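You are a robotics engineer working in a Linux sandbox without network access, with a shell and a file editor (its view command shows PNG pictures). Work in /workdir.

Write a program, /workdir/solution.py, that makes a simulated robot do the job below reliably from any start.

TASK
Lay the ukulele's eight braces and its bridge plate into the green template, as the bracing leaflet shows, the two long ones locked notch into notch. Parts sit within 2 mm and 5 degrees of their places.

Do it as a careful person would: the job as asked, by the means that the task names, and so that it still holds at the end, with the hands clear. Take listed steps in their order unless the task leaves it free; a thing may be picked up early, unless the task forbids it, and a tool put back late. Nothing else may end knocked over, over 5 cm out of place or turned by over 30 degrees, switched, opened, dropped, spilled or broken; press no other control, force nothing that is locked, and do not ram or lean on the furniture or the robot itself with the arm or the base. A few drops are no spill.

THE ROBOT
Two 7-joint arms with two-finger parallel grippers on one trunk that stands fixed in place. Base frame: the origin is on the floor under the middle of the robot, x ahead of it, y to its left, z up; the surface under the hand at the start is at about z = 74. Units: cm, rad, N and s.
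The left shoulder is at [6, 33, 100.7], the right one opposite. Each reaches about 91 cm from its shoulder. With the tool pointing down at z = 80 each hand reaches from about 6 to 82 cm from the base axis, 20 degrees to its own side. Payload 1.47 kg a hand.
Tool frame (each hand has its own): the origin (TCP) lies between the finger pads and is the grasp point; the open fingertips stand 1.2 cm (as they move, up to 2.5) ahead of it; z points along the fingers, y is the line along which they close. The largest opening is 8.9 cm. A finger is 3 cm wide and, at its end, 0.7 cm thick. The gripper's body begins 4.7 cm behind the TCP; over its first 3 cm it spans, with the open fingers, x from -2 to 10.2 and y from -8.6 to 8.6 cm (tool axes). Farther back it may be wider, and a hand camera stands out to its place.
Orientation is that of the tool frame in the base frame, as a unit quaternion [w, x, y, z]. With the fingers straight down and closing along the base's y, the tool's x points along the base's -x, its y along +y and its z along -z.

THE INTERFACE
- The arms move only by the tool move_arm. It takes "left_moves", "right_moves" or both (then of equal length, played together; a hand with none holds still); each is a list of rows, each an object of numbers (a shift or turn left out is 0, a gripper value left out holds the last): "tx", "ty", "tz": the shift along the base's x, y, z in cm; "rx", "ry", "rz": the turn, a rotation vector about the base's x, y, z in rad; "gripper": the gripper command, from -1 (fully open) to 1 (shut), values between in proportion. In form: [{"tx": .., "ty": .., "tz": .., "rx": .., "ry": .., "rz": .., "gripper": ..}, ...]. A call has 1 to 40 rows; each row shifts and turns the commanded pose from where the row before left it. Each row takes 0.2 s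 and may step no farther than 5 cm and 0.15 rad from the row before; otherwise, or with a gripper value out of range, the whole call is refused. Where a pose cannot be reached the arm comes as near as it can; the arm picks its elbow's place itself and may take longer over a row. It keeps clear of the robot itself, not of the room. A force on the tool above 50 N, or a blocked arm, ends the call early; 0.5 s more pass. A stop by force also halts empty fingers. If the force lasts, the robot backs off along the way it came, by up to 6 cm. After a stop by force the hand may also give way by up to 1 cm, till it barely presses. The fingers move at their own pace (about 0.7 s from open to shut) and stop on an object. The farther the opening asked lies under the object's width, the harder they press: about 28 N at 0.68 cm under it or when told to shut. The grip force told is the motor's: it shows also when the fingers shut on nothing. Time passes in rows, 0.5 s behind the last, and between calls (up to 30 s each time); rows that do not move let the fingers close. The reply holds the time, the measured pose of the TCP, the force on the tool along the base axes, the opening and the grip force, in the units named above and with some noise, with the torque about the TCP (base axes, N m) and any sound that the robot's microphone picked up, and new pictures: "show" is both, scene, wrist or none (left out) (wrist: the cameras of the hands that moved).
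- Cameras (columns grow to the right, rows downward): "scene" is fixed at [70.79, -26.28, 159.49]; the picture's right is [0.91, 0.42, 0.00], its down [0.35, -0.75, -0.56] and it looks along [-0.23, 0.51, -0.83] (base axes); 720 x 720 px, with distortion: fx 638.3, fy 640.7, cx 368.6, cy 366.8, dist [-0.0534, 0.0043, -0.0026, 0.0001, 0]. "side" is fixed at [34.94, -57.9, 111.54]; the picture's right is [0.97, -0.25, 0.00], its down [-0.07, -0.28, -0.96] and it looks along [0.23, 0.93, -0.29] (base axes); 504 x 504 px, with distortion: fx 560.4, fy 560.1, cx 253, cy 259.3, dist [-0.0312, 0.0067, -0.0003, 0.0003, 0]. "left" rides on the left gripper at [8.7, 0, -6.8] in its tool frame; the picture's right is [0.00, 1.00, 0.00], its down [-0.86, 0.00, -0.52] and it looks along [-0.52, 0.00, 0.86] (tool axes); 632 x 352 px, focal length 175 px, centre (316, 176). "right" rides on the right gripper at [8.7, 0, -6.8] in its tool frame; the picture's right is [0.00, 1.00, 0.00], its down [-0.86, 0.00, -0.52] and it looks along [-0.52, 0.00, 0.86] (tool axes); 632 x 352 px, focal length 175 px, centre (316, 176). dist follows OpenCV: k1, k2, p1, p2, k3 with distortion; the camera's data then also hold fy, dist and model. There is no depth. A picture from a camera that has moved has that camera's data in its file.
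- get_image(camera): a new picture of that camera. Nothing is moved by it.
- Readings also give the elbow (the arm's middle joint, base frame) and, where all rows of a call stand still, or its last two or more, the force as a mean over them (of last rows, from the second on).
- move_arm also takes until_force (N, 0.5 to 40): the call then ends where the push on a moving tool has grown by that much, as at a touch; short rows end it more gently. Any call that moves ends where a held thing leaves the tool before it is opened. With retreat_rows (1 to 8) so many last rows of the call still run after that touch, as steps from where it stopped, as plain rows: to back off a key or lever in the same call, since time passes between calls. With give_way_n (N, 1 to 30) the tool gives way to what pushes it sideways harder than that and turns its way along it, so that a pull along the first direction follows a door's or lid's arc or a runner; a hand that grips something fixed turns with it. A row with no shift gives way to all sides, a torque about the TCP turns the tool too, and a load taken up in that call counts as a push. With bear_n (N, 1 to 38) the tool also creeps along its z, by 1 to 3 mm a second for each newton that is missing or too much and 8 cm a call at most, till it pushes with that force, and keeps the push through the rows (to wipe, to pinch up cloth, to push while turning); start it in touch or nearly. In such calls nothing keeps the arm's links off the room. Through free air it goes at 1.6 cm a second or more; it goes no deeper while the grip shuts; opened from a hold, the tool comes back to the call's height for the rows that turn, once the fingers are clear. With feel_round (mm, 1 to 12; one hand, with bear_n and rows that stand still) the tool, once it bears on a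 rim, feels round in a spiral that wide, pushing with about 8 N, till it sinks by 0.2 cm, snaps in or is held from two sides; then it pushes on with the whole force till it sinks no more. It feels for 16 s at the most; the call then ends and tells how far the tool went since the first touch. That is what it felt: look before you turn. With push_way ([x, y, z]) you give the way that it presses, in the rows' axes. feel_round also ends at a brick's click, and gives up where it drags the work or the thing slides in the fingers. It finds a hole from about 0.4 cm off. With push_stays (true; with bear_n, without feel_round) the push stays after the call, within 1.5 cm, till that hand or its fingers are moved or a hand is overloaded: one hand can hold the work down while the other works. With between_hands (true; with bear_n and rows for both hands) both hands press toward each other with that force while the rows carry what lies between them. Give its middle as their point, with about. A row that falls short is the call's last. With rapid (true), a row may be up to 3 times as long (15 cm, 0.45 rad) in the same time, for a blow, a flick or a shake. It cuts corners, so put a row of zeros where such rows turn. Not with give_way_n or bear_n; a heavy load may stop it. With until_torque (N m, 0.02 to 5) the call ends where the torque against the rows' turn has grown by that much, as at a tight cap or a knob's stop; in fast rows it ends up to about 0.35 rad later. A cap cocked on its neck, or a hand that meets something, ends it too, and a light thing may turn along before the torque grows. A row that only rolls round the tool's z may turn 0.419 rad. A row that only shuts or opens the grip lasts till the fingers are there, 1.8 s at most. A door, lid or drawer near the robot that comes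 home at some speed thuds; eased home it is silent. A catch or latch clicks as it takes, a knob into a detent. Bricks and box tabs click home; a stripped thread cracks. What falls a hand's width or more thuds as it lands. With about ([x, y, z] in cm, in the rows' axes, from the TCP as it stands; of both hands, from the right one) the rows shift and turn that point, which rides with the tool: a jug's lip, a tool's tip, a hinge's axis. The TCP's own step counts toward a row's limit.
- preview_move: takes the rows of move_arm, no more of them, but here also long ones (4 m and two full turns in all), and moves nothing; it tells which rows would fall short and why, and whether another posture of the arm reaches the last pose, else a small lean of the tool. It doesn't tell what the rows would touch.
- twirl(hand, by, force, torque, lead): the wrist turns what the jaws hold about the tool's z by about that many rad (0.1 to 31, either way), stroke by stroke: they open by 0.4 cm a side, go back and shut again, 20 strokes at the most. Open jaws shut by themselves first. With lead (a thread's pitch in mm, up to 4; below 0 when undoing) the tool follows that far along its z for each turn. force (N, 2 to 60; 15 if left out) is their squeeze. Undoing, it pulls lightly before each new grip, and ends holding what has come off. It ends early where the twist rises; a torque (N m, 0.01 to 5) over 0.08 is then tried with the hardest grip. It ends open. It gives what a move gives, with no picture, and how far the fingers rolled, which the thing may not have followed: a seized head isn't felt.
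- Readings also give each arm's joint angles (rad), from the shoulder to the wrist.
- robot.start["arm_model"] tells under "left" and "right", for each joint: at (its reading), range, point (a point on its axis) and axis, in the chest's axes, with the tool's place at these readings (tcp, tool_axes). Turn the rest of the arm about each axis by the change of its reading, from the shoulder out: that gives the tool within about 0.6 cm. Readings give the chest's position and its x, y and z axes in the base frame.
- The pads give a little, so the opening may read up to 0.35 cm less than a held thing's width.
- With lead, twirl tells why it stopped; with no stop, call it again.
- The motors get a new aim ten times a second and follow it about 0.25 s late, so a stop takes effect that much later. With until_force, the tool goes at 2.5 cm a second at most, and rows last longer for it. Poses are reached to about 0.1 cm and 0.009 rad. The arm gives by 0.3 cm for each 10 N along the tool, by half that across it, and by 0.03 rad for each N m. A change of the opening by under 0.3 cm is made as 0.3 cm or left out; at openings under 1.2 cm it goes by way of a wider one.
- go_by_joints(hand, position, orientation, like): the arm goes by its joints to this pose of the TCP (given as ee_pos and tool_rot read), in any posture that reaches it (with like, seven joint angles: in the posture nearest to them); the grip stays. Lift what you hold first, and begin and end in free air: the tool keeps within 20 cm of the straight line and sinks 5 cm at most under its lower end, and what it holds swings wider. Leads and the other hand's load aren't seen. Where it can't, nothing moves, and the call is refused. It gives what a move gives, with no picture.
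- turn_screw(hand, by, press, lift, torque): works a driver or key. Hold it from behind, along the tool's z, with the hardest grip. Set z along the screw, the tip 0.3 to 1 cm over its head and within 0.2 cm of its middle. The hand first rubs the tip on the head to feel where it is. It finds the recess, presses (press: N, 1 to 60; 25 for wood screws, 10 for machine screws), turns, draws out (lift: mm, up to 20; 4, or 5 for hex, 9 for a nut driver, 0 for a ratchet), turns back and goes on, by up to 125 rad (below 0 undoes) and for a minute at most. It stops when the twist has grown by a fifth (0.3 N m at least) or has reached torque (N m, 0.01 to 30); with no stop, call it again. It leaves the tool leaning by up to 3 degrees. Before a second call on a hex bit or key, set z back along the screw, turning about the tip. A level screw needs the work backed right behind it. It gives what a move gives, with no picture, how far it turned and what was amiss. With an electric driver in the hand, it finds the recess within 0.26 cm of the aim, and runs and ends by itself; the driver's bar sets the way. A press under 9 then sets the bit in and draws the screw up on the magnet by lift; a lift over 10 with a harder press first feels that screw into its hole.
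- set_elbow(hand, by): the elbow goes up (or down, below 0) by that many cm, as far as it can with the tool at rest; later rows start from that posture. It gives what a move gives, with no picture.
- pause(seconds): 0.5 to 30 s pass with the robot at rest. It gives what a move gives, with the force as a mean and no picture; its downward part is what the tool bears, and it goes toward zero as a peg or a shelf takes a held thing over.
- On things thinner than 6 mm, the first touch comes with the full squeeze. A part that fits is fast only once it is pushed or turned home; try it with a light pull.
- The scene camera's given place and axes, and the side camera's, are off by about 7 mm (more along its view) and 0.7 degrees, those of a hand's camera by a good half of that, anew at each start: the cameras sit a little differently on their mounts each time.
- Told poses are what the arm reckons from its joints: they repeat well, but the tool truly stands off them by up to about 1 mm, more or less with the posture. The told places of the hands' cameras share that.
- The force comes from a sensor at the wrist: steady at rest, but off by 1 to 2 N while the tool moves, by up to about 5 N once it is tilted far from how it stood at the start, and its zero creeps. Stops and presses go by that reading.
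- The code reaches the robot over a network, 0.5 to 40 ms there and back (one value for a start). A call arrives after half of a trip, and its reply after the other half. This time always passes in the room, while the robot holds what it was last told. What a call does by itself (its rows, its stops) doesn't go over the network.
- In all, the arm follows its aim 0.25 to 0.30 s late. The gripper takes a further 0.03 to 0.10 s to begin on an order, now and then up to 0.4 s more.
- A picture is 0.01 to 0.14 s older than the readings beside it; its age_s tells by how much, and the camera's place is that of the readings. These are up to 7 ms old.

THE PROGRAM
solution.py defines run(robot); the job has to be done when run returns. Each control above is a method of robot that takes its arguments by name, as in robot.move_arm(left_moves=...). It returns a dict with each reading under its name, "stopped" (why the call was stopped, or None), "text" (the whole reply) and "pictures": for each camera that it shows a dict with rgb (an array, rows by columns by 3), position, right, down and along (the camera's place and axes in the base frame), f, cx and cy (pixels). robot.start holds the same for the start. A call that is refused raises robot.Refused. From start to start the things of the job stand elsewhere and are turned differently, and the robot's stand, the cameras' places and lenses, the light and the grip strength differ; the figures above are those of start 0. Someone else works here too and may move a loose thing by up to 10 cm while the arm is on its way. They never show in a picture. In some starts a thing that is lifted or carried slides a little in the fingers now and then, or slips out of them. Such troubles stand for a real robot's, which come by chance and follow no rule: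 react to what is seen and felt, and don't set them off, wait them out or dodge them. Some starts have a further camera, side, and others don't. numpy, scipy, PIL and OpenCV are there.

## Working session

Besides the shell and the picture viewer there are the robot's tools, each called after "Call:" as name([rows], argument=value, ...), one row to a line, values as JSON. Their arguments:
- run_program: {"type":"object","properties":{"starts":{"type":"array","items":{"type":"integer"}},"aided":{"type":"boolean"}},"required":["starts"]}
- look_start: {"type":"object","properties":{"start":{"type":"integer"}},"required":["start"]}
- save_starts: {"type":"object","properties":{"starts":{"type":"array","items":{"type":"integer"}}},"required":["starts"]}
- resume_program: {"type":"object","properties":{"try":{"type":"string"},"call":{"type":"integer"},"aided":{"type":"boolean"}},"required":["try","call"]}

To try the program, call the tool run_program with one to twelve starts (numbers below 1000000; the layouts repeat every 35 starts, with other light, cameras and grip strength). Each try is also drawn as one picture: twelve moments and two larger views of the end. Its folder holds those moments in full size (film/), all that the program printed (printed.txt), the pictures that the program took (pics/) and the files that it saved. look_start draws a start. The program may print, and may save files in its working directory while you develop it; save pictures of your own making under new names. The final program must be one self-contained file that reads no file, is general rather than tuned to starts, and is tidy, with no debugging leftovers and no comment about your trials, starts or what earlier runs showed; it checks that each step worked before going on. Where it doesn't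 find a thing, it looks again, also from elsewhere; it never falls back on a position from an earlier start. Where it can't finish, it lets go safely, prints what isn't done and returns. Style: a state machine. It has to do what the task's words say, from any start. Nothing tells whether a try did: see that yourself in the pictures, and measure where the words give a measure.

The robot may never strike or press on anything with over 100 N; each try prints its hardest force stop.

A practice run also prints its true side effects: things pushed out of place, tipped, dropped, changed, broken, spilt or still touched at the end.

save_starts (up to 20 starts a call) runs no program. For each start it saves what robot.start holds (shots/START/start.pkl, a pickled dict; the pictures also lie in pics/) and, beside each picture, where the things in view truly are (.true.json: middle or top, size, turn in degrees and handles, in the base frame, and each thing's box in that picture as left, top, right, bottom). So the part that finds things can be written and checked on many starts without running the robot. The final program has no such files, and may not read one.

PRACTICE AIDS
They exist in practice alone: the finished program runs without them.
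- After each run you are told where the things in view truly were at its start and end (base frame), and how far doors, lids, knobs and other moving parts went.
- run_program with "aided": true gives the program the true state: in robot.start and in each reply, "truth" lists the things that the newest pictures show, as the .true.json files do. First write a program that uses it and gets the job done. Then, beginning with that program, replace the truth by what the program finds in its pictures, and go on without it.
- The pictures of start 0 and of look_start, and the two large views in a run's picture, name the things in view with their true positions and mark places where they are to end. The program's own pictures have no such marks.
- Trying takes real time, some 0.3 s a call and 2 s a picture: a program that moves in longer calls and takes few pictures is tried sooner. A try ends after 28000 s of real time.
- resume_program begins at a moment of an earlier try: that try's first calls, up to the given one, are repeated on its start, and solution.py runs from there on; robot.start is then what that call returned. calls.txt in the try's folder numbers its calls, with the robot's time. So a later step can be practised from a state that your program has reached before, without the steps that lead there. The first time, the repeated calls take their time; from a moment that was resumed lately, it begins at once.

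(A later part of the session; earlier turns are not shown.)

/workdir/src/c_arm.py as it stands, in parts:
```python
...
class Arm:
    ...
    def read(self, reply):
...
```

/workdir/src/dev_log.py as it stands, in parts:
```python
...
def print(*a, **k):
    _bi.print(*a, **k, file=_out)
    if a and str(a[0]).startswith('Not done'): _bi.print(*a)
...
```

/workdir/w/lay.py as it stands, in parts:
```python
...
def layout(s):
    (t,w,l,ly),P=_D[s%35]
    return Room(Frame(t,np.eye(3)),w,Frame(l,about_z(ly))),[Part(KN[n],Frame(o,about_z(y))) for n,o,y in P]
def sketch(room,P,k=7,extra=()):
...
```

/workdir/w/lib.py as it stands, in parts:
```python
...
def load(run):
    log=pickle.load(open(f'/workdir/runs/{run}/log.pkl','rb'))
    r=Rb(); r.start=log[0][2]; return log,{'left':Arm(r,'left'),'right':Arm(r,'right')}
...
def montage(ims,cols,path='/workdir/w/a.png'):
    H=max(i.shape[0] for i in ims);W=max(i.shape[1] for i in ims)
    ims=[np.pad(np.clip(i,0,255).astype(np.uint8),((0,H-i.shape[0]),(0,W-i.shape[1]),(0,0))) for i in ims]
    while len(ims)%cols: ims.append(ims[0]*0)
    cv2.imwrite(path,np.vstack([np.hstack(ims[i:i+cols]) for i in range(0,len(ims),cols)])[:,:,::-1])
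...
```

```bash
cd /workdir; cat src/h_job.py src/dev_log.py
```

```text
# ---------------------------------------------------------------- the job

TABLE_GUESS = 74.0
KINDS = (LOWER, NECK, TRANSVERSE, PLATE, LONG_TONE, SHORT_TONE, FINGER)     # UPPER has LOWER's outline

# Places of the camera, from the template's middle: x, y, z, and the hand's yaw and pitch in degrees.
LEFT_SURVEY = ((2, -17, 24, -225, 20), (-18, -10, 22, -90, 15), (-18, 16, 22, -90, 15), (0, 26, 22, -90, 20))
RIGHT_SURVEY = ((14, -30, 21, -160, 20), (-10, -28, 22, -90, 20))


def bearing(force):
    return {"bear_n": force, "push_way": [0, 0, -1]}


class GiveUp(Exception):
    """The job cannot be finished."""


class Job:
    """A state machine: each state is a method that returns the next one."""

    def __init__(self, robot):
        self.robot = robot
        self.left, self.right = Arm(robot, "left"), Arm(robot, "right")
        self.arm = self.left           # the one at work; the other is parked
        self.template = self.room = self.rest = None
        self.loose = []                # parts outside their slots, as last seen
        self.laid = {}                 # slot: part
        self.slot = self.part = self.grasp = None
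        self.held = None               # the part in the fingers, in the tool frame
        self.attempts = Counter()

    # ---- helpers

    def count(self, what, limit):
        self.attempts[self.slot, what] += 1
        if self.attempts[self.slot, what] > limit:
            raise GiveUp(f"could not {what}")

    def others(self):
        """All things but the part in work."""
        things = [part for part in self.loose if part is not self.part] + list(self.laid.values())
        return things + [self.rest] * (self.rest is not None)

    def parking_pose(self, arm):
        x, y, _ = self.template.origin
        return np.array([x - 6, y + 10, 92.0] if arm is self.left else [42.0, -42.0, 95.0]), rad(-90), (0.0, 0.0)

    def use(self, hand):
        arm = self.left if hand == "left" else self.right
        if arm is not self.arm:
            self.travel(self.parking_pose(self.arm))
            self.arm = arm
        return arm

    def travel(self, pose, **options):
        """Goes to a pose through free air, and keeps the elbow from drifting toward the window."""
        arm = self.arm
        route = clear_route(self.room, arm, pose, self.held) if self.room else [(arm.aim, arm.yaw, arm.tilt), pose]
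        if arm.askew() and (self.room is None or self.room.clearance(
                Frame(route[0][0], arm.R).out(hand_points(round(arm.opening, 1))), []) > 1.5):
            arm.move(route.pop(0))
            arm.set_posture(arm.aim, arm.yaw, arm.tilt)
        arrived = arm.move(*route, **options)
        if arm.off_aim() > 0.2:
            arm.resync()
        return arrived

    def look(self, camera, yaw, pitch=0.0):
        """A view from that place of the camera."""
        tilt = (0.0, pitch)
        self.travel((np.array(camera) - attitude(yaw, tilt) @ CAMERA_ON_TOOL, yaw, tilt), rest=1, show="wrist")
        return self.view()

    def view(self):
        if self.arm.hand not in self.arm.reply["pictures"]:
            self.arm.send([{}], show="wrist")
        return View(self.arm)

    def look_over(self, u, v, height, yaw, pitch):
        return self.look(self.template.origin + [u, v, height], rad(yaw), rad(pitch))

    def look_at(self, target, height, aside=np.zeros(2)):
        """A view of a point from above it or beside it, by whichever hand gets there best."""
        camera, options = at(target[:2] + aside, target[2] + height), []
        for hand, yaw, pitch in product(("left", "right"), rad(np.arange(-180, 180, 15)), rad([0, 15, 30, 45])):
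            arm, axes = self.left if hand == "left" else self.right, attitude(yaw, (0.0, pitch))
            p = camera - axes @ CAMERA_ON_TOOL
            x, y, z = (target - camera) @ axes @ turn([0.0, -0.545, 0.0])
            if in_reach(hand, p, yaw, (0.0, pitch)) and 0.1 * z < x < 0.7 * z and abs(y) < 1.3 * z:
                if self.room.clearance(p + hand_points(0.0) @ axes.T, self.loose) > 1.0:
                    cost = 0.3 * abs(wound(hand, p, yaw) - arm.yaw) + abs(x / z - 0.4) + abs(y / z) + pitch
                    options.append((cost + 5 * (arm is not self.arm), hand, yaw, pitch))
        if not options:
            return None
        _, hand, yaw, pitch = min(options)
        self.use(hand)
        return self.look(camera, yaw, pitch)

    def note(self, parts):
        """Takes newly seen parts into the list, in place of what was believed to lie there."""
        for part in parts:
            for old in [old for old in self.loose if overlap(old, part)]:
                if old.notch_known and part.kind.notch:
                    part.kind, part.notch_known = old.kind, True
                    if part.frame.axes[:, 0] @ old.frame.axes[:, 0] < 0:
                        part.frame = part.half_turned().frame
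                if old is self.part:
                    self.part = part
                self.loose.remove(old)
            self.loose.append(part)
            if part.kind is PLATE and part.frame.origin[2] > self.room.table + 0.4:
                self.rest = Part(REST, Frame.level(part.frame.origin, self.room.table, part.frame.yaw))

    def holding(self):
        return abs(self.arm.opening - self.held.kind.width + 0.1) < 0.3

    # ---- states

    def get_ready(self):
        views = [View(arm) for arm in (self.left, self.right)]
        self.template = find_template(views[0], TABLE_GUESS + TEMPLATE_OVER_TABLE)
        if self.template is None:
            raise GiveUp("the template is not to be seen")
        for arm in (self.right, self.left):
            arm.set_posture(*self.parking_pose(arm))
            arm.set_opening(0.0)
        return self.measure_template

    def balance_white(self, views):
        x, y, _ = self.template.origin
        colours, seen = Plan(x - 32, x - 16, y - 35, y + 25, TABLE_GUESS, 0.5).paint(views)
        grey = np.median(colours[seen], 0) / self.arm.white_balance
        self.arm.white_balance = grey.mean() / grey

    def measure_template(self):
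        views = [self.look_over(*pose) for pose in ((-6, 5, 19, -45, 0), (6, 5, 19, -135, 0), (3, 0, 21, -180, 25),
                                                    (6, -6, 19, -225, 0), (-6, -6, 19, -310, 0))]
        self.balance_white(views)
        spot = self.template.out(np.array([-5.5, 0.5, tip_ahead(0.0)]))
        self.arm.move((spot + 6 * UP, rad(-270), (0.0, 0.0)), (spot + 1.5 * UP,))
        if self.arm.move((spot - 1.5 * UP,), step=0.12, until_force=3):
            raise GiveUp("the template was not felt")
        self.template.origin[2] = self.arm.p[2] - tip_ahead(0.0)
        self.arm.shift(12 * UP)
        self.template = calibrate(views, self.template, [1, 1, 1e-3, 1e-5, 1e-5, 0.05])
        if self.template is None:
            raise GiveUp("the template could not be measured")
        table = self.template.origin[2] - TEMPLATE_OVER_TABLE
        around = [self.look_over(*pose) for pose in LEFT_SURVEY]
        wall = find_wall(around[-1], self.template, table)
        leaflet = find_leaflet(views[1:4] + around[:1], self.template, table)
        if wall is None or leaflet is None:
            raise GiveUp("the wall or the leaflet was not seen")
        self.room = Room(self.template, wall, leaflet)
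        self.note(find_parts(views + around, self.room, KINDS))
        return self.measure_right_camera

    def measure_right_camera(self):
        self.use("right")
        views = [self.look_over(*pose) for pose in ((-8, -14, 22, -90, 20), (-6, -16, 20, -135, 25))]
        self.balance_white(views)
        calibrate(views, self.template, [1e-3, 1e-3, 1e-3, 1e-5, 1e-5, 1e-4])
        views += [self.look_over(*pose) for pose in RIGHT_SURVEY]
        self.note([part for part in find_parts(views, self.room, KINDS)
                   if part.middle[1] < self.template.origin[1] - 20])
        return self.next_slot

    def next_slot(self):
        self.slot = next((slot for slot in SLOTS if slot not in self.laid), None)
        self.part = None
        return self.find_part if self.slot else None

    def find_part(self):
        kind = self.slot.kind
        fits = [part for part in self.loose if part.kind is kind or (kind.notch and part.kind.notch and not part.notch_known)]
        if not fits:
            return self.search
        self.part = min(fits, key=lambda part: (not part.notch_known, np.linalg.norm(part.middle - SHOULDER["left"])))
        return self.find_notch if kind.notch and not self.part.notch_known else self.choose_grasp

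    def search(self):
        self.count("find the " + self.slot.kind.name, 3)
        found = []
        for hand, poses in (("left", LEFT_SURVEY[::-1]), ("right", RIGHT_SURVEY)):
            self.use(hand).set_opening(0.0)
            self.note(find_parts([self.look_over(*pose) for pose in poses], self.room, KINDS))
            if any(part.kind.length == self.slot.kind.length for part in self.loose):
                break
        return self.find_part

    def find_notch(self):
        """Tells the two cross braces apart, and which way round they lie."""
        self.count("make out the notch", 8)
        self.arm.set_opening(0.0)
        across = self.part.frame.axes[:2, 1]
        across = across * np.sign(across @ (self.template.origin - self.part.middle)[:2])
        for aside in (11.0, -11.0, -7.0):
            view = self.look_at(self.part.middle, 14.0, aside * across)
            if view is None:
                continue
            part = fit_part([view], self.part, ON_A_LEVEL, (5, 3, 2), [self.room.table_mask(view)])
            top, under = notch_side(view, part, "top"), notch_side(view, part, "under")
            print("notch", round(top, 2), round(under, 2), round(part.certainty(1), 2))
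            if part.score > 0.6 and max(abs(top), abs(under)) > 0.25:
                self.part.kind = LOWER if abs(top) > abs(under) else UPPER
                self.part.frame = (part if max(top, under, key=abs) > 0 else part.half_turned()).frame
                self.part.notch_known = True
                return self.find_part
        return self.lost

    def lost(self):
        """The part is not where it was: looks round that place."""
        self.count("keep track of the " + self.slot.kind.name, 6)
        self.loose.remove(self.part)
        place, self.part = self.part.middle, None
        self.arm.set_opening(0.0)
        view = self.look_at(place, 22.0)
        if view:
            self.note(find_parts([view], self.room, KINDS))
        return self.find_part

    def choose_grasp(self):
        self.count("get a hold on the " + self.slot.kind.name, 12)
        self.grasp = (direct_grasp(self.room, self.part, self.slot, self.others(), self.laid.values())
                      or any_grasp(self.room, self.part, self.others()))
        if self.grasp is None:
            raise GiveUp("no way to take the " + self.part.kind.name)
        return self.approach

    def approach(self):
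        grasp = self.grasp
        self.use(grasp.hand)
        self.travel(grasp.lookout(self.room, self.part).pose, opening=grasp.opening, rest=1, show="wrist")
        view = self.view()
        part = fit_part([view], self.part, ON_A_LEVEL, (8, 5, 3, 2), [self.room.table_mask(view)])
        if part.certainty(1) < 0.55:
            return self.lost
        self.grasp = grasp.carried(self.part.frame, part.frame)
        self.part.frame = part.frame
        return self.take

    def take(self):
        arm, grasp = self.arm, self.grasp
        arm.move((grasp.backed_off(LOOK_FROM), grasp.yaw, grasp.tilt), (grasp.backed_off(2.2),))
        if self.part.kind is PLATE:              # so thin that the fingertips go down to what it lies on
            arm.move((grasp.backed_off(0.6),), step=0.5, until_force=6) and arm.shift(-0.9 * UP, step=0.12, until_force=2.5)
        else:
            arm.move((grasp.p,), step=0.5, until_force=6)
        print("take", (arm.p - grasp.p).round(2), end=" ")
        if arm.p[2] > grasp.p[2] + 0.3:
            arm.move((grasp.backed_off(LOOK_FROM),))
            return self.lost
        arm.set_opening(0.0)
        frame = arm.frame.relative(self.part.frame)
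        across = frame.axes[:, 1] * np.sign(frame.axes[1, 1])
        squared = turn(np.cross(across, [0, 1, 0]) / np.sinc(np.arccos(min(across[1], 1)) / np.pi))
        middle = frame.into(np.zeros(3)) * [1, 0, 0] + UP * self.part.kind.height / 2
        axes = squared @ frame.axes
        self.held = Part(self.part.kind, Frame(frame.out(middle) * [1, 0, 1] - axes @ middle, axes))
        if self.holding():
            arm.shift(2.0 * UP, step=1.0)
        if not self.holding():
            return self.dropped
        return self.align if grasp.direct else self.set_aside

    def dropped(self):
        print("dropped", self.arm.opening, self.arm.reply["stopped"])
        self.held = None
        self.arm.set_opening(self.part.kind.width + 1.0)
        self.arm.shift(LOOK_FROM * UP)
        return self.lost

    def set_aside(self):
        arm = self.arm
        there = parking_place(self.room, self.part, self.held, arm.hand, self.slot, self.others(), self.laid.values())
        if there is None:
            raise GiveUp("no room to put the " + self.part.kind.name + " down")
        p, yaw, tilt = pose_of(there.frame.then(self.held.frame.inverse()))
        self.travel((p + 0.9 * UP, yaw, tilt))
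        if not self.holding():
            return self.dropped
        arm.move((p - 0.8 * UP,), step=0.15, until_force=3)
        arm.set_opening(self.part.kind.width + 1.2)
        self.part.frame, self.held = there.frame, None
        arm.shift(-LOOK_FROM * arm.R[:, 2])
        return self.choose_grasp

    def align(self):
        self.seat = seat_of(self.room, self.slot)
        if seating(self.room, self.part, self.grasp, self.slot, self.laid.values()).axes[:, 0] @ self.seat.axes[:, 0] < 0:
            self.held = self.held.half_turned()
        over = self.seat.nudged([0, 0, CARRY_OVER_TEMPLATE + SLOT_DEPTH, 0, 0, 0])
        self.travel(pose_of(over.then(self.held.frame.inverse())), rest=1, show="wrist")
        if not self.holding():
            return self.dropped
        return self.lay_plate if self.slot.kind is PLATE else self.insert

    def in_slot(self):
        """Where the held part is, from its seat."""
        return self.seat.into(self.arm.frame.then(self.held.frame).origin)

    def touch_down(self, x, y, roll, pitch):
        """Lowers the held part, off its seat by x and y and at that lean, till it touches."""
        arm = self.arm
        height = 0.9 + pitch * self.slot.kind.length / 2
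        start = self.seat.nudged([x, y, height + 0.3, -roll, pitch, 0])
        arm.move(pose_of(start.then(self.held.frame.inverse())), step=1.5)
        lag = self.in_slot() - self.seat.into(start.origin)
        arm.shift(-self.seat.axes @ lag * [1, 1, 0] - 0.3 * UP)
        arm.shift(-(height + 0.3) * UP, step=0.12, until_force=2.5)
        self.report("A")

    def slide(self, way, distance):
        """Slides the part along an axis of its slot, bearing down lightly. True if it met a wall."""
        return not self.arm.shift(distance * self.seat.axes[:, way], step=0.08, until_force=6, **bearing(3))

    def rock(self, pitch, shift, **options):
        """Brings the part to that pitch with no roll, turning it about its leading end."""
        nose = self.held.frame.nudged([self.slot.kind.length / 2, 0, 0, 0, 0, 0])
        now = Frame(self.arm.aim, attitude(self.arm.yaw, self.arm.tilt)).then(nose)
        lean = turn_of(now.axes.T @ self.seat.axes @ turn([0.0, pitch, 0.0]))
        frames = [Frame(now.origin + t * self.seat.axes @ shift, now.axes @ turn(t * lean)) for t in (1 / 3, 2 / 3, 1)]
        self.arm.move(*[pose_of(frame.then(nose.inverse())) for frame in frames], step=0.1, rest=2, **options)

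    def insert(self):
        """Sets one lower corner into the slot, slides to the slot's side and end, and lays the part down."""
        kind, side = self.slot.kind, self.slot.side
        if kind is UPPER:
            return self.lock()
        roll, pitch = min(0.2, 0.15 / kind.width), min(0.1, 0.45 / kind.length)
        self.touch_down(-0.6, -0.2 * side, roll * side, pitch)
        self.report("B%d" % self.slide(1, 0.8 * side))
        self.rock(pitch, [0.0, -0.04 * side, 0.0], **bearing(4))
        self.report("C")
        self.report("D%d" % self.slide(0, 1.5))
        self.rock(0.0, [-0.04, 0.0, 0.0], **bearing(7))
        self.report("E")
        return self.release

    def lock(self):
        """Finds the slot's end with the brace's tip, high over the lower one, and swings it down into the notch."""
        arm, (x, y, _) = self.arm, self.seat.axes.T
        self.touch_down(-0.6, -0.2, 0.2, 0.165)
        arm.shift(-0.15 * UP)
        self.report("a")
        self.report("B%d" % arm.shift(0.7 * y, step=0.08, until_force=2.5))
        self.rock(0.165, [0.0, -0.04, -0.12])
        self.report("C")
        self.report("D%d" % arm.shift(1.5 * x, step=0.08, until_force=3))
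        self.rock(0.07, [*self.preload, 0.0])
        self.report("K")
        self.rock(0.0, [0.0, 0.0, 0.0], **bearing(3))
        self.report("L")
        self.rock(0.0, [-0.04, 0.0, 0.0], **bearing(7))
        self.report("E")
        return self.release

    preload = (0.04, 0.0)

    def lay_plate(self):
        """Lets the plate tip into its slot from behind, and pushes it home with one finger."""
        arm, short = self.arm, 0.55
        self.touch_down(0.0, -short, 0.0, 0.0)
        tips = arm.p[2] - tip_ahead(arm.opening) - self.template.origin[2]
        print("tips %.2f" % tips, end=" ")
        arm.move((at(arm.aim, arm.p[2] + 0.1 - min(max(tips, 0.0), 0.1)),), opening=PLATE.width + 2 * RELEASE_GAP, rest=3)
        self.report("O")
        self.report("P%d" % arm.shift((RELEASE_GAP + short + 0.3) * self.seat.axes[:, 1], step=0.1, until_force=4))
        return self.release

    def report(self, tag):
        q, F = self.in_slot(), self.seat.axes.T @ self.arm.force
        print(tag, *["%.2f" % v for v in q], "F%.0f,%.0f,%.0f" % tuple(F), end=" | ")

    def release(self):
        self.arm.set_opening(self.slot.kind.width + 2 * RELEASE_GAP)
        self.held = None
        self.arm.shift(LOOK_FROM * UP, step=2.0)
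        self.loose.remove(self.part)
        self.laid[self.slot] = Part(self.slot.kind, self.seat)
        return self.press

    def press(self):
        arm, kind = self.arm, self.slot.kind
        spot = self.seat.out(np.array([0.0, -0.3 * (kind is PLATE), kind.height + tip_ahead(0.0)]))
        if kind.notch:
            spot += self.seat.axes[:, 0] * (1.5 if kind is LOWER else -2.0)
        arm.move((spot + 2 * UP,), opening=0.0, rest=2)
        arm.move((spot + 0.8 * UP,))
        arm.shift(-1.4 * UP, step=0.12, until_force=3)
        print("PRESS %.2f F%.1f" % (arm.p[2] - spot[2], arm.force[2]))
        arm.shift(LOOK_FROM * UP)
        return self.inspect

    def inspect(self):
        arm, p = self.arm, self.arm.aim
        camera = self.seat.origin[:2]
        for side in (-1, 1):
            goal = at(camera + side * 7 * self.seat.axes[:2, 1], p[2]) - (arm.R @ CAMERA_ON_TOOL) * [0.6, 0.6, 0]
            if in_reach("left", goal, arm.yaw) and self.room.clearance(goal + hand_points(0.0) @ arm.R.T, []) > 1:
                arm.move((goal,), rest=1, show="wrist")
        return self.next_slot


def run(robot):
    job = Job(robot)
    state = job.get_ready
    try:
        while state:
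            state = state()
    except GiveUp as reason:
        print("Not done:", reason)
    job.travel(job.parking_pose(job.arm))


# ---- development only
import pickle as _pk, time as _time, io as _io, builtins as _bi
_out = _io.StringIO()
def print(*a, **k):
    _bi.print(*a, **k, file=_out)
    if a and str(a[0]).startswith('Not done'): _bi.print(*a)
_FIX = [LOWER, UPPER, NECK, TRANSVERSE, PLATE, LONG_TONE, SHORT_TONE, FINGER, REST] + list(SLOTS)
def _dump(job):
    class P(_pk.Pickler):
        def persistent_id(s, o):
            if o is job.robot: return 'robot'
            if isinstance(o, dict) and 'pictures' in o: return 'reply'
            if isinstance(o, (Kind, Slot)): return next(i for i, f in enumerate(_FIX) if f is o)
            if isinstance(o, type) and o.__name__ in globals() and o.__module__ == __name__: return 'c' + o.__name__
    b = _io.BytesIO(); P(b).dump(job.__dict__); return b.getvalue()
def _undump(data, robot):
    class U(_pk.Unpickler):
        def persistent_load(s, i):
            return robot if i == 'robot' else robot.start if i == 'reply' else _FIX[i] if isinstance(i, int) else globals()[i[1:]]
    return U(_io.BytesIO(data)).load()
class _Proxy:
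    def __init__(s, r):
        s.r = r; s.start = r.start; s.Refused = r.Refused; s.log = [('start', {}, dict(r.start), '')]; s.tag = ''; s.job = None; s.snap = {}; s.states = []
    def __getattr__(s, n):
        f = getattr(s.r, n)
        def g(**k):
            t0 = _time.time()
            try:
                o = f(**k); o['real'] = _time.time() - t0
            except s.Refused as e:
                print('REFUSED', s.tag, n, str(e)[:150]); raise
            s.log.append((n, k, dict(o), s.tag)); s.snap[len(s.log) - 1] = _snap(s.job)
            if o.get('stopped') and (('until_force' not in k and 'bear_n' not in k) or 'left the tool' in o['stopped']): print('STOP', len(s.log) - 1, s.tag, o['stopped'][:110])
            return o
        return g
def _fr(f): return None if f is None else (f.origin.copy(), f.axes.copy())
def _pt(p): return None if p is None else (p.kind.name, _fr(p.frame))
def _snap(j):
    return dict(cam={a.hand: (a.camera_error, a.white_balance) for a in (j.left, j.right)}, template=_fr(j.template),
                room=j.room and (j.room.wall, _fr(j.room.leaflet)), part=_pt(j.part), held=_pt(j.held),
                seat=_fr(getattr(j, 'seat', None)), slot=SLOTS.index(j.slot) if j.slot else None,
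                loose=[_pt(p) for p in j.loose], laid={SLOTS.index(k): _pt(p) for k, p in j.laid.items()})
_RESUME = None
_init = Job.__init__
def _init2(self, robot):
    robot.job = self; _init(self, robot)
    if _RESUME:
        import base64
        name, data = _RESUME; d = _undump(base64.b64decode(data), robot); self.__dict__.update(d)
        self.left.read(robot.start); self.right.read(robot.start); self.get_ready = getattr(self, name)
Job.__init__ = _init2
def _cmp(what, job, frame):
    k = job.part.kind; c = frame.out(UP * k.height / 2); T = [t for t in job.arm.reply.get('truth', []) if t['name'] == k.name]
    if T:
        t = min(T, key=lambda t: np.linalg.norm(c - t['centre']))
        print(what, k.name[:8], *['%.1f' % v for v in (t['centre'] - c) @ frame.axes], 'yaw%.0f' % np.degrees(wrap(rad(t['yaw']) - frame.yaw, np.pi / 2)), 'tilt', t['tilt'], end='; ' if what == 'SEEN' else '\n')
_QUIET = 'measure_template measure_right_camera next_slot find_part find_notch choose_grasp approach take align insert lay_plate release press inspect'.split()
def _tagged(name, f):
    def g(self):
        self.robot.tag = name
        self.robot.states.append((len(self.robot.log) - 1, name, _dump(self)))
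        if name not in _QUIET: print('\n>', len(self.robot.log) - 1, name, self.part and self.part.kind.name)
        r = f(self)
        if name == 'align' and self.held and self.holding(): _cmp('HELD', self, self.arm.frame.then(self.held.frame))
        if name == 'approach' and r == self.take: _cmp('SEEN', self, self.part.frame)
        return r
    return g
_HELPERS = {'lock', 'holding', 'in_slot', 'others', 'view'}
for _n, _f in list(vars(Job).items()):
    if callable(_f) and _f.__code__.co_argcount == 1 and _f.__code__.co_firstlineno > Job.get_ready.__code__.co_firstlineno and _n != '__init__' and _n not in _HELPERS:
        setattr(Job, _n, _tagged(_n, _f))
_run = run
def run(robot):
    p = _Proxy(robot)
    try:
        _run(p)
    finally:
        open('dev.txt', 'w').write(_out.getvalue())
        _pk.dump(p.log, open('log.pkl', 'wb')); _pk.dump(p.snap, open('snap.pkl', 'wb')); _pk.dump(p.states, open('states.pkl', 'wb'))
```

```bash
cd /workdir; cat w/lib.py w/calls.py w/pics.py w/lay.py w/p1.py
```

```text
import sys,time,pickle,glob,os
sys.path.insert(0,'/workdir/w')
exec(''.join(open(f).read() for f in sorted(glob.glob('/workdir/src/[a-k]_*.py')) if not f.endswith('dev_log.py')))
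np.set_printoptions(linewidth=200,precision=3,suppress=True)
class Rb: pass
def load(run):
    log=pickle.load(open(f'/workdir/runs/{run}/log.pkl','rb'))
    r=Rb(); r.start=log[0][2]; return log,{'left':Arm(r,'left'),'right':Arm(r,'right')}
def views(log,arms,tags=None):
    out=[]
    for i,(n,k,o,tag) in enumerate(log):
        for h in o.get('pictures',{}):
            if h in arms and (tags is None or tag in tags):
                arms[h].read(o); v=View(arms[h]); v.tag=tag; v.index=i; v.truth=o.get('truth'); out.append(v)
    return out
def montage(ims,cols,path='/workdir/w/a.png'):
    H=max(i.shape[0] for i in ims);W=max(i.shape[1] for i in ims)
    ims=[np.pad(np.clip(i,0,255).astype(np.uint8),((0,H-i.shape[0]),(0,W-i.shape[1]),(0,0))) for i in ims]
    while len(ims)%cols: ims.append(ims[0]*0)
    cv2.imwrite(path,np.vstack([np.hstack(ims[i:i+cols]) for i in range(0,len(ims),cols)])[:,:,::-1])
KN={k.name:k for k in (LOWER,UPPER,NECK,TRANSVERSE,PLATE,LONG_TONE,SHORT_TONE,FINGER,REST)}
def moment(run,i,_c={}):
    """view, room, and beliefs at call i"""
    if run not in _c: _c.clear(); _c[run]=(load(run),pickle.load(open(f'/workdir/runs/{run}/snap.pkl','rb')))
    (log,A),S=_c[run]; s=S[i]; m=Rb(); pt=lambda p: p and Part(KN[p[0]],Frame(*p[1]))
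    for h,a in A.items(): a.camera_error,a.white_balance=S[max(S)]['cam'][h]; a.read(log[i][2])
    hs=[h for h in log[i][2].get('pictures',{}) if h in A]; m.view=View(A[hs[0]]) if hs else None
    e=S[max(S)]; m.room=Room(Frame(*e['template']),e['room'][0],Frame(*e['room'][1])); m.part,m.held=pt(s['part']),pt(s['held'])
    m.seat=s['seat'] and Frame(*s['seat']); m.slot=None if s['slot'] is None else SLOTS[s['slot']]; m.loose=[pt(p) for p in s['loose']]; m.laid={SLOTS[k]:pt(p) for k,p in s['laid'].items()}; m.reply=log[i][2]; m.log=log
    return m
def shots(run,tag):
    log=pickle.load(open(f'/workdir/runs/{run}/log.pkl','rb')); return [i for i,l in enumerate(log) if l[3]==tag and any(h in l[2].get('pictures',{}) for h in('left','right'))]
def draw(v,parts,k=3,pad=25,gain=1.2):
    im=cv2.resize(np.clip(v.rgb*gain*(.6+.4*v.clear[...,None]),0,255).astype(np.uint8),None,fx=k,fy=k,interpolation=cv2.INTER_CUBIC); Q=[]
    for p,c in zip(parts,[(255,0,0),(0,80,255),(255,0,255)]*9):
        q=outline(v,p,p.kind is not PLATE)[1]; Q.append(q)
        for a in q: cv2.circle(im,tuple(((a+.5)*k).astype(int)),0,c,-1)
    Q=np.vstack(Q); lo=np.clip(Q.min(0)-pad,0,None); hi=Q.max(0)+pad
    return im[int(lo[1]*k):int(hi[1]*k),int(lo[0]*k):int(hi[0]*k)]
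import pickle,sys,numpy as np
log=pickle.load(open(f'/workdir/runs/{sys.argv[1]}/log.pkl','rb'))
for i in range(int(sys.argv[2]),min(len(log),int(sys.argv[3])+1)):
    n,k,o,t=log[i]; h='right' if ('right_moves' in k or k.get('hand')=='right') else 'left'
    rows=k.get(h+'_moves',[]); d=[round(sum(r.get(a,0) for r in rows),2) for a in('tx','ty','tz')]
    print(i,t,n[:2],h[0],o['time'],d,o[h+'_ee_pos'],'o',o[h+'_opening'],'f',o[h+'_ft_force'],*( [np.round(o[h+'_joint angles'],2).tolist()] if len(sys.argv)>4 else []),(o.get('stopped') or '')[24:70])
# usage: pics.py run tag[,tag] [first] [count] [cols]
exec(open('/workdir/w/lib.py').read())
log,A=load(sys.argv[1]); tags=sys.argv[2].split(','); a=int(sys.argv[3]) if len(sys.argv)>3 else 0; n=int(sys.argv[4]) if len(sys.argv)>4 else 6
V=views(log,A,tags)[a:a+n]; ims=[]
for v in V:
    im=np.clip(v.raw*1.2,0,255).astype(np.uint8); cv2.putText(im,f'{v.index} {v.tag}',(5,345),0,.5,(255,0,0)); ims.append(im)
    print(v.index,v.tool.origin,np.degrees(yaw_and_tilt(v.tool.axes)[0]).round(),np.degrees(yaw_and_tilt(v.tool.axes)[1]).round(),log[v.index][2][v.arm.hand+'_elbow'])
montage(ims,int(sys.argv[5]) if len(sys.argv)>5 else 2)
exec(open('/workdir/w/p1.py').read().split("if __name__")[0])
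if not os.path.exists('/workdir/w/layouts.pkl'):
    D={}
    for s in range(35):
        room,P=layout(s); D[s]=((room.template.origin,room.wall,room.leaflet.origin,room.leaflet.yaw),[(p.kind.name,p.frame.origin,p.frame.yaw) for p in P])
    pickle.dump(D,open('/workdir/w/layouts.pkl','wb'))
_D=pickle.load(open('/workdir/w/layouts.pkl','rb'))
def layout(s):
    (t,w,l,ly),P=_D[s%35]
    return Room(Frame(t,np.eye(3)),w,Frame(l,about_z(ly))),[Part(KN[n],Frame(o,about_z(y))) for n,o,y in P]
def sketch(room,P,k=7,extra=()):
    im=np.full((85*k,62*k,3),120,np.uint8); px=lambda q: np.round(np.stack([(q[...,0]-28)*k,(room.wall+2-q[...,1])*k],-1)*16).astype(np.int32)
    g=Plan(28,90,room.wall-83,room.wall+2,0,1/k).points[::-1]; m=outside_board(room.template,g)<0; im[:m.shape[0],:m.shape[1]][m[:85*k,:62*k]]=(60,110,80)
    cv2.line(im,tuple(px(np.array([28,room.wall]))),tuple(px(np.array([90,room.wall]))),(0,0,0),1,shift=4)
    cv2.line(im,*[tuple(px(room.leaflet.out(np.array([0,y,0.])))) for y in(-21,21)],(255,255,255),2,shift=4)
    for p in sorted(P,key=lambda p:p.kind is not REST): cv2.fillConvexPoly(im,px(p.frame.out(flat(p.kind.corners()))),(120,40,30) if p.kind is PLATE else (180,150,90) if p.kind is REST else (255,230,170),cv2.LINE_AA,4)
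    for q,c in extra:
        for a in px(q): cv2.circle(im,tuple(a),10,c,-1,shift=4)
    return im
exec(open('/workdir/w/lib.py').read())
import json
K={k.name:k for k in (LOWER,UPPER,NECK,TRANSVERSE,PLATE,LONG_TONE,SHORT_TONE,FINGER,REST)}
def layout(s):
    th={}
    for f in glob.glob(f'/workdir/shots/{s}/pics/*.true.json'):
        for t in json.load(open(f))['things']:
            if 'centre' in t: th[(t['name'],tuple(t['centre']))]=t
    y=30.7 if s%35 in (7,11,13,21,27,30,32,33) else 25.7
    import cam
    class SV:
        c=cam.start(s)['pictures']['scene']; rgb=c['rgb'].astype(np.float32)
        def project(v,p): return cam.proj(v.c,p)
        def sees(v,q): return (q>0).all(-1)&(q<719).all(-1)
    m=np.median(SV.rgb[450:600,150:300].reshape(-1,3),0); SV.rgb*=m.mean()/m
    lf=find_leaflet([SV()],Frame.level((62,y),76.26,0),74) or Frame.level((78,24),74,0)
    room=Room(Frame.level((62,y),76.26,0),y+38.4,lf)
    P=[Part(K[t['name']],Frame.level(t['centre'][:2],t['foot_top_z'][0],rad(t['yaw']+90*(t['name']=='bridge plate')))) for t in th.values() if t['name'] in K]
    return room,P
if __name__=='__main__':
  for s in range(35):
    room,P=layout(s); laid=[]; o=''; t0=time.time()
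    for slot in SLOTS:
        c=[p for p in P if p.kind is slot.kind]
        if not c: o+=' ?'; continue
        part=c[0]; P=[p for p in P if p is not part]
        g=direct_grasp(room,part,slot,P+laid,laid)
        if g: o+=' .' if g.opening-part.kind.width>1.1 else f' n{(g.opening-part.kind.width)/2:.2f}'
        else:
            g=any_grasp(room,part,P+laid)
            o+=f" {part.kind.name[:3]}:"+(f"{g.hand[0]}{np.degrees(g.tilt[0]):.0f},{np.degrees(g.tilt[1]):.0f},{np.degrees(wrap(g.yaw-part.frame.yaw,np.pi)):.0f},{g.opening-part.kind.width:.1f}".replace('0,0,0,1.0','').replace('0,0,-0,1.0','') if g else f'NONE{part.middle[:2].round(1)}')
        laid.append(Part(slot.kind,seat_of(room,slot)))
    print(s,room.leaflet.origin[:2].round(0),round(time.time()-t0,1),o,flush=True)
```

View /workdir/start0/pics/000_scene.png

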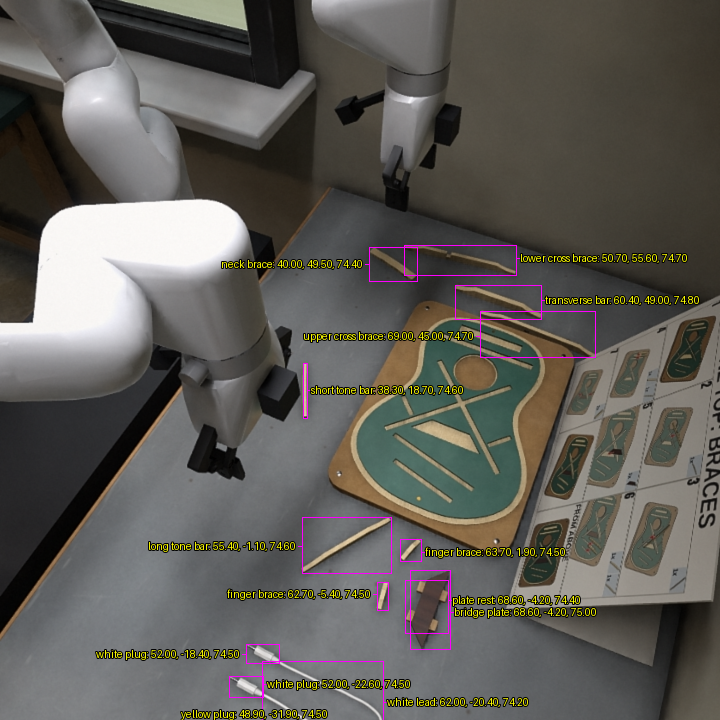

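```bash
cd /workdir; cat > w/s1.py <<'E'
exec(open('/workdir/w/lay.py').read())
ims=[]
for s in (2,3,8,11,13,19,21,30,32,10):
    room,P=layout(s); im=sketch(room,P,k=6); cv2.putText(im,str(s),(5,30),0,1,(255,0,0),2); ims.append(im)
montage(ims,5)
E
python3 w/s1.py; cat src/x_ins.py; cat runs/014_start1/dev.txt | head -40
```

```text
_ins = Job.insert
_rng = np.random.default_rng()
def _tl(self):
    self.arm.send([{}], show='wrist'); print('T', [(t['tilt'], t['centre'][2]) for t in self.arm.reply.get('truth', []) if 'cross' in t['name']], end=' ')
def _insert(self):
    r = _ins(self)
    if self.slot.kind is UPPER:
        arm = self.arm; held = self.held; p0 = pose_of(self.seat.then(held.frame.inverse()))
        for k in range(7):
            arm.set_opening(1.6); arm.shift(3 * UP); _tl(self)
            arm.move(p0, step=1.0, until_force=8); arm.set_opening(0.0)
            held = replace(held, frame=arm.frame.relative(self.seat)); held.frame.origin[1] = 0
            arm.shift(3.0 * UP, step=0.25)
            e = _rng.uniform(-1, 1, 3) * [0.3, 0.1, 0.005]
            self.held = replace(held, frame=held.frame.nudged([e[0], e[1], 0, 0, 0, e[2]]))
            self.preload = [(0.0, 0.0), (0.08, 0.0), (0.04, 0.0), (0.04, -0.05)][k % 4]
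            print('\n  again', e.round(3).tolist(), self.preload, end=' ')
            _ins(self)
        arm.set_opening(1.6); arm.shift(3 * UP); _tl(self); self.held = None
        return None
    return r
Job.insert = _insert
notch 0.0 0.95 0.96
notch 0.79 0.05 0.95
SEEN lower cr -0.1 -0.0 -0.1 yaw1 tilt 0; take [-0.03 -0.06  0.05] HELD lower cr 0.0 -0.0 -0.0 yaw0 tilt 0
A -0.64 -0.18 0.39 F-0,1,1 | B1 -0.61 0.13 0.26 F-1,-1,0 | C -0.70 0.09 0.16 F1,1,4 | D1 0.08 0.05 0.12 F-2,0,1 | E 0.05 0.02 -0.04 F2,2,7 | PRESS -0.03 F0.7
SEEN upper cr -0.1 0.0 -0.1 yaw1 tilt 0; take [0.03 0.05 0.  ] HELD upper cr -0.1 0.0 -0.0 yaw0 tilt 0
A -0.56 -0.19 1.33 F0,-0,1 | B1 -0.61 0.08 1.04 F1,-1,0 | C -0.60 0.08 0.61 F0,-3,3 | D1 0.18 0.07 0.48 F-1,-1,0 | E 0.15 0.09 0.39 F2,-3,8 | 
  again [-0.05  0.03] A -0.50 -0.21 1.36 F0,-0,0 | B1 -0.61 0.11 1.12 F0,-1,0 | C -0.65 0.14 0.88 F1,-3,3 | D1 0.12 0.08 0.51 F-1,-0,-0 | E 0.10 0.13 0.40 F2,-3,8 | 
  again [-0.22  0.05] A -0.56 -0.21 1.40 F-0,-0,0 | B1 -0.57 0.14 1.08 F0,-1,1 | C -0.59 0.16 0.86 F1,-2,3 | D1 -0.05 0.10 0.52 F-1,-0,0 | E -0.09 0.17 0.41 F2,-4,9 | 
  again [-0.2   0.02] A -0.48 -0.20 1.39 F-0,-0,1 | B1 -0.56 0.08 1.05 F0,-1,0 | C -0.59 0.14 0.86 F1,-3,3 | D1 -0.03 0.06 0.51 F-1,-0,0 | E -0.05 0.09 0.38 F2,-4,8 | PRESS 0.45 F0.7
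SEEN neck bra 0.1 0.1 -0.0 yaw0 tilt 0; take [0.02 0.08 0.04] HELD neck bra -0.1 0.0 -0.0 yaw0 tilt 1
A -0.54 -0.21 0.47 F-1,1,0 | B1 -0.67 0.03 0.26 F0,-0,1 | C -0.56 0.06 0.17 F-1,-1,4 | D1 0.02 0.05 0.22 F-0,-1,0 | E 0.02 0.06 -0.01 F-4,-1,5 | PRESS -0.03 F0.6
SEEN transver 0.0 -0.0 -0.0 yaw-0 tilt 0; take [0.09 0.02 0.01] HELD transver 0.1 -0.0 -0.0 yaw0 tilt 1
A -0.60 -0.13 0.58 F-0,0,0 | B1 -0.59 0.05 0.25 F-0,-0,1 | C -0.50 0.05 0.15 F-0,-0,3 | D1 -0.07 0.05 0.04 F-0,0,-0 | E -0.05 0.07 -0.10 F-4,-0,7 | PRESS -0.03 F0.1
SEEN bridge p -0.0 0.1 -0.0 yaw1 tilt 0; take [0.05 0.01 0.  ] HELD bridge p -0.1 0.1 0.0 yaw-0 tilt 0
A 0.05 -0.60 0.37 F-0,-0,-0 | tips 0.02 O 0.06 -0.58 0.48 F-0,-0,-0 | P1 -0.00 0.61 0.46 F-0,-1,-0 | PRESS -0.00 F0.0
SEEN long ton -0.3 0.0 -0.1 yaw1 tilt 0; take [0.01 0.06 0.11] 
> 174 set_aside long tone bar
SEEN long ton -0.1 0.1 -0.1 yaw-0 tilt 0; take [-0.05  0.12 -0.01] HELD long ton -0.0 0.0 -0.0 yaw0 tilt 0
A -0.49 -0.21 0.54 F-0,0,1 | B1 -0.53 -0.02 0.23 F0,-1,-0 | C -0.44 -0.05 0.18 F0,-0,3 | D1 0.01 -0.03 0.13 F-1,-0,0 | E 0.01 -0.03 -0.04 F-2,-0,6 | PRESS -0.04 F0.1
SEEN short to -0.1 0.0 -0.0 yaw0 tilt 0; take [ 0.08 -0.04  0.03] HELD short to 0.0 0.0 0.0 yaw0 tilt 3
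A -0.58 -0.16 0.22 F0,0,-0 | B1 -0.59 -0.04 0.23 F0,-0,1 | C -0.52 -0.03 0.15 F-1,-0,4 | D1 -0.03 -0.04 0.17 F-1,-1,1 | E -0.02 -0.04 -0.03 F-2,-0,6 | PRESS -0.03 F0.3
SEEN finger b -0.2 -0.1 -0.0 yaw0 tilt 0; take [-0.01 -0.02  0.02] 
> 235 set_aside finger brace
SEEN finger b -0.1 0.0 -0.0 yaw-0 tilt 0; take [-0.12 -0.05  0.04] HELD finger b -0.1 0.0 0.0 yaw0 tilt 0
A -0.66 -0.17 0.46 F-0,0,0 | B1 -0.59 0.02 0.29 F0,-1,1 | C -0.62 0.03 0.20 F0,-1,4 | D1 0.17 0.00 0.17 F-1,-0,-0 | E 0.15 0.05 -0.04 F1,-3,7 | PRESS -0.03 F-0.5
SEEN finger b -0.1 0.0 -0.0 yaw1 tilt 0; take [ 0.14  0.08 -0.08] HELD finger b 0.1 -0.0 -0.0 yaw0 tilt 0
A -0.63 -0.13 0.27 F-0,0,-0 | B1 -0.62 -0.11 0.27 F-0,0,-0 | C -0.49 -0.06 0.18 F-1,1,4 | D1 -0.25 -0.12 0.13 F0,0,-0 | E -0.12 -0.05 -0.01 F1,-1,6 | PRESS -0.06 F0.3
```

View /workdir/w/a.png

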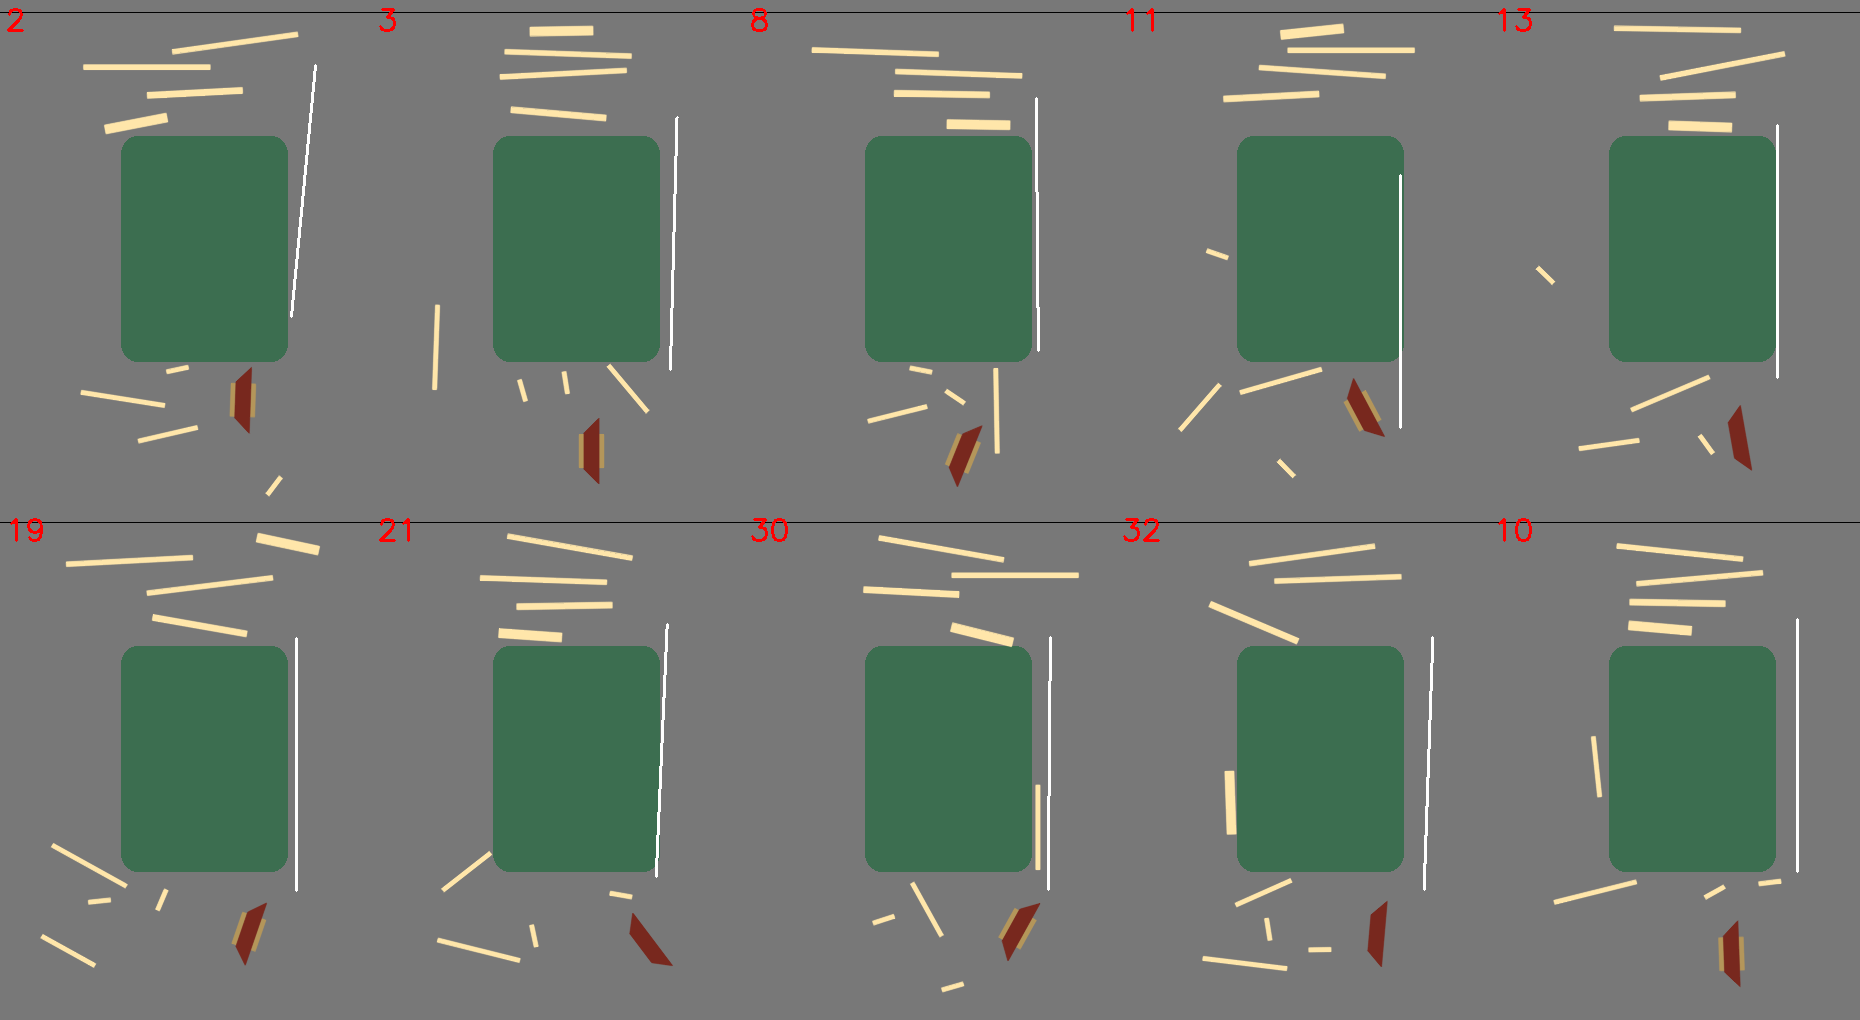

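```bash
cd /workdir; cat > w/slips.py <<'E'
import pickle,glob,sys,numpy as np
for d in sorted(glob.glob('/workdir/runs/*')):
    if d.split('/')[-1][:3]<sys.argv[1]: continue
    try: log=pickle.load(open(d+'/log.pkl','rb'))
    except Exception as e: continue
    n=sum(1 for a,b in zip(log,log[1:]) if b[3]=='take' and a[3]!='take')
    ev=[(i,l[3],l[2]['time']) for i,l in enumerate(log) if 'left the tool' in (l[2].get('stopped') or '')]
    weak=[(i,l[3],h,l[2][h+'_opening'],l[2][h+'_grasp_force']) for i,l in enumerate(log) for h in('left','right') if l[3] in('align','set_aside') and h+'_moves' in l[1] and l[2][h+'_grasp_force']<15 and 'gripper' not in l[1][h+'_moves'][0]and l[3]=='align']
    print(d.split('/')[-1],len(log),'takes',n,ev,weak[:4])
E
python3 w/slips.py 005; grep -h -o "HELD.*" runs/*/dev.txt runs/*/printed.txt | awk '{n=NF; x=$(n-5);y=$(n-4);z=$(n-3); if (x>0.25||x<-0.25||y>0.15||y<-0.15||z>0.15||z<-0.15||$n>3) print}' | cut -c1-100| head -30;  grep -h -o "HELD.*" runs/*/dev.txt runs/*/printed.txt | wc -l
```

```text
HELD long ton -0.0 0.2 0.0 yaw0 tilt 0
HELD short to -0.0 0.2 0.0 yaw1 tilt 1
HELD upper cr 0.3 -0.0 -0.0 yaw-0 tilt 0
HELD lower cr -0.2 0.1 -0.5 yaw0 tilt 6
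150Traceback (most recent call last):
  File "/workdir/w/slips.py", line 6, in <module>
    n=sum(1 for a,b in zip(log,log[1:]) if b[3]=='take' and a[3]!='take')
  File "/workdir/w/slips.py", line 6, in <genexpr>
    n=sum(1 for a,b in zip(log,log[1:]) if b[3]=='take' and a[3]!='take')
                                           ~^^^
IndexError: tuple index out of range
```

```bash
cd /workdir; python3 w/slips.py 008; grep -l "HELD lower cr -0.2 0.1 -0.5" runs/*/*.txt; ls runs/014_start14; sed -n 1,5p runs/014_start14/calls.txt
```

```text
008_start9 13 takes 0 [] []
009_start0 21 takes 0 [] []
009_start11 21 takes 0 [] []
009_start18 21 takes 0 [] []
009_start3 21 takes 0 [] []
009_start30 21 takes 0 [] []
009_start4 21 takes 0 [] []
009_start5 21 takes 0 [] []
009_start6 21 takes 0 [] []
010_start0 73 takes 1 [] []
010_start1 47 takes 0 [] []
011_start0 170 takes 7 [(111, 'align', 235.9)] []
011_start1 224 takes 17 [] []
012_start1 331 takes 11 [] []
013_start0 187 takes 10 [] []
013_start10 164 takes 6 [] []
013_start12 235 takes 12 [] []
013_start14 214 takes 11 [] []
013_start22 195 takes 10 [] []
013_start24 197 takes 10 [] []
013_start4 206 takes 11 [] []
013_start7 185 takes 10 [] []
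014_start1 296 takes 11 [] []
014_start10 317 takes 16 [] []
014_start14 218 takes 6 [(165, 'align', 286.1)] []
014_start22 273 takes 10 [] []
014_start24 279 takes 10 [] []
014_start4 289 takes 11 [] []
014_start5 276 takes 10 [] []
014_start7 263 takes 10 [] []
015_start1 153 takes 2 [] []
015_start10 153 takes 2 [] []
015_start22 159 takes 2 [] []
015_start7 155 takes 2 [] []
016_start1 192 takes 2 [] []
016_start10 190 takes 2 [] []
016_start22 198 takes 2 [] []
016_start7 192 takes 2 [] []
runs/013_start14/printed.txt
calls.txt
dev.txt
film
film.png
log.pkl
pics
printed.txt
snap.pkl
solution.py
states.pkl
1 2.0 s go_by_joints
2 3.5 s move_arm
3 5.6 s go_by_joints
4 7.1 s move_arm
5 9.2 s move_arm
```

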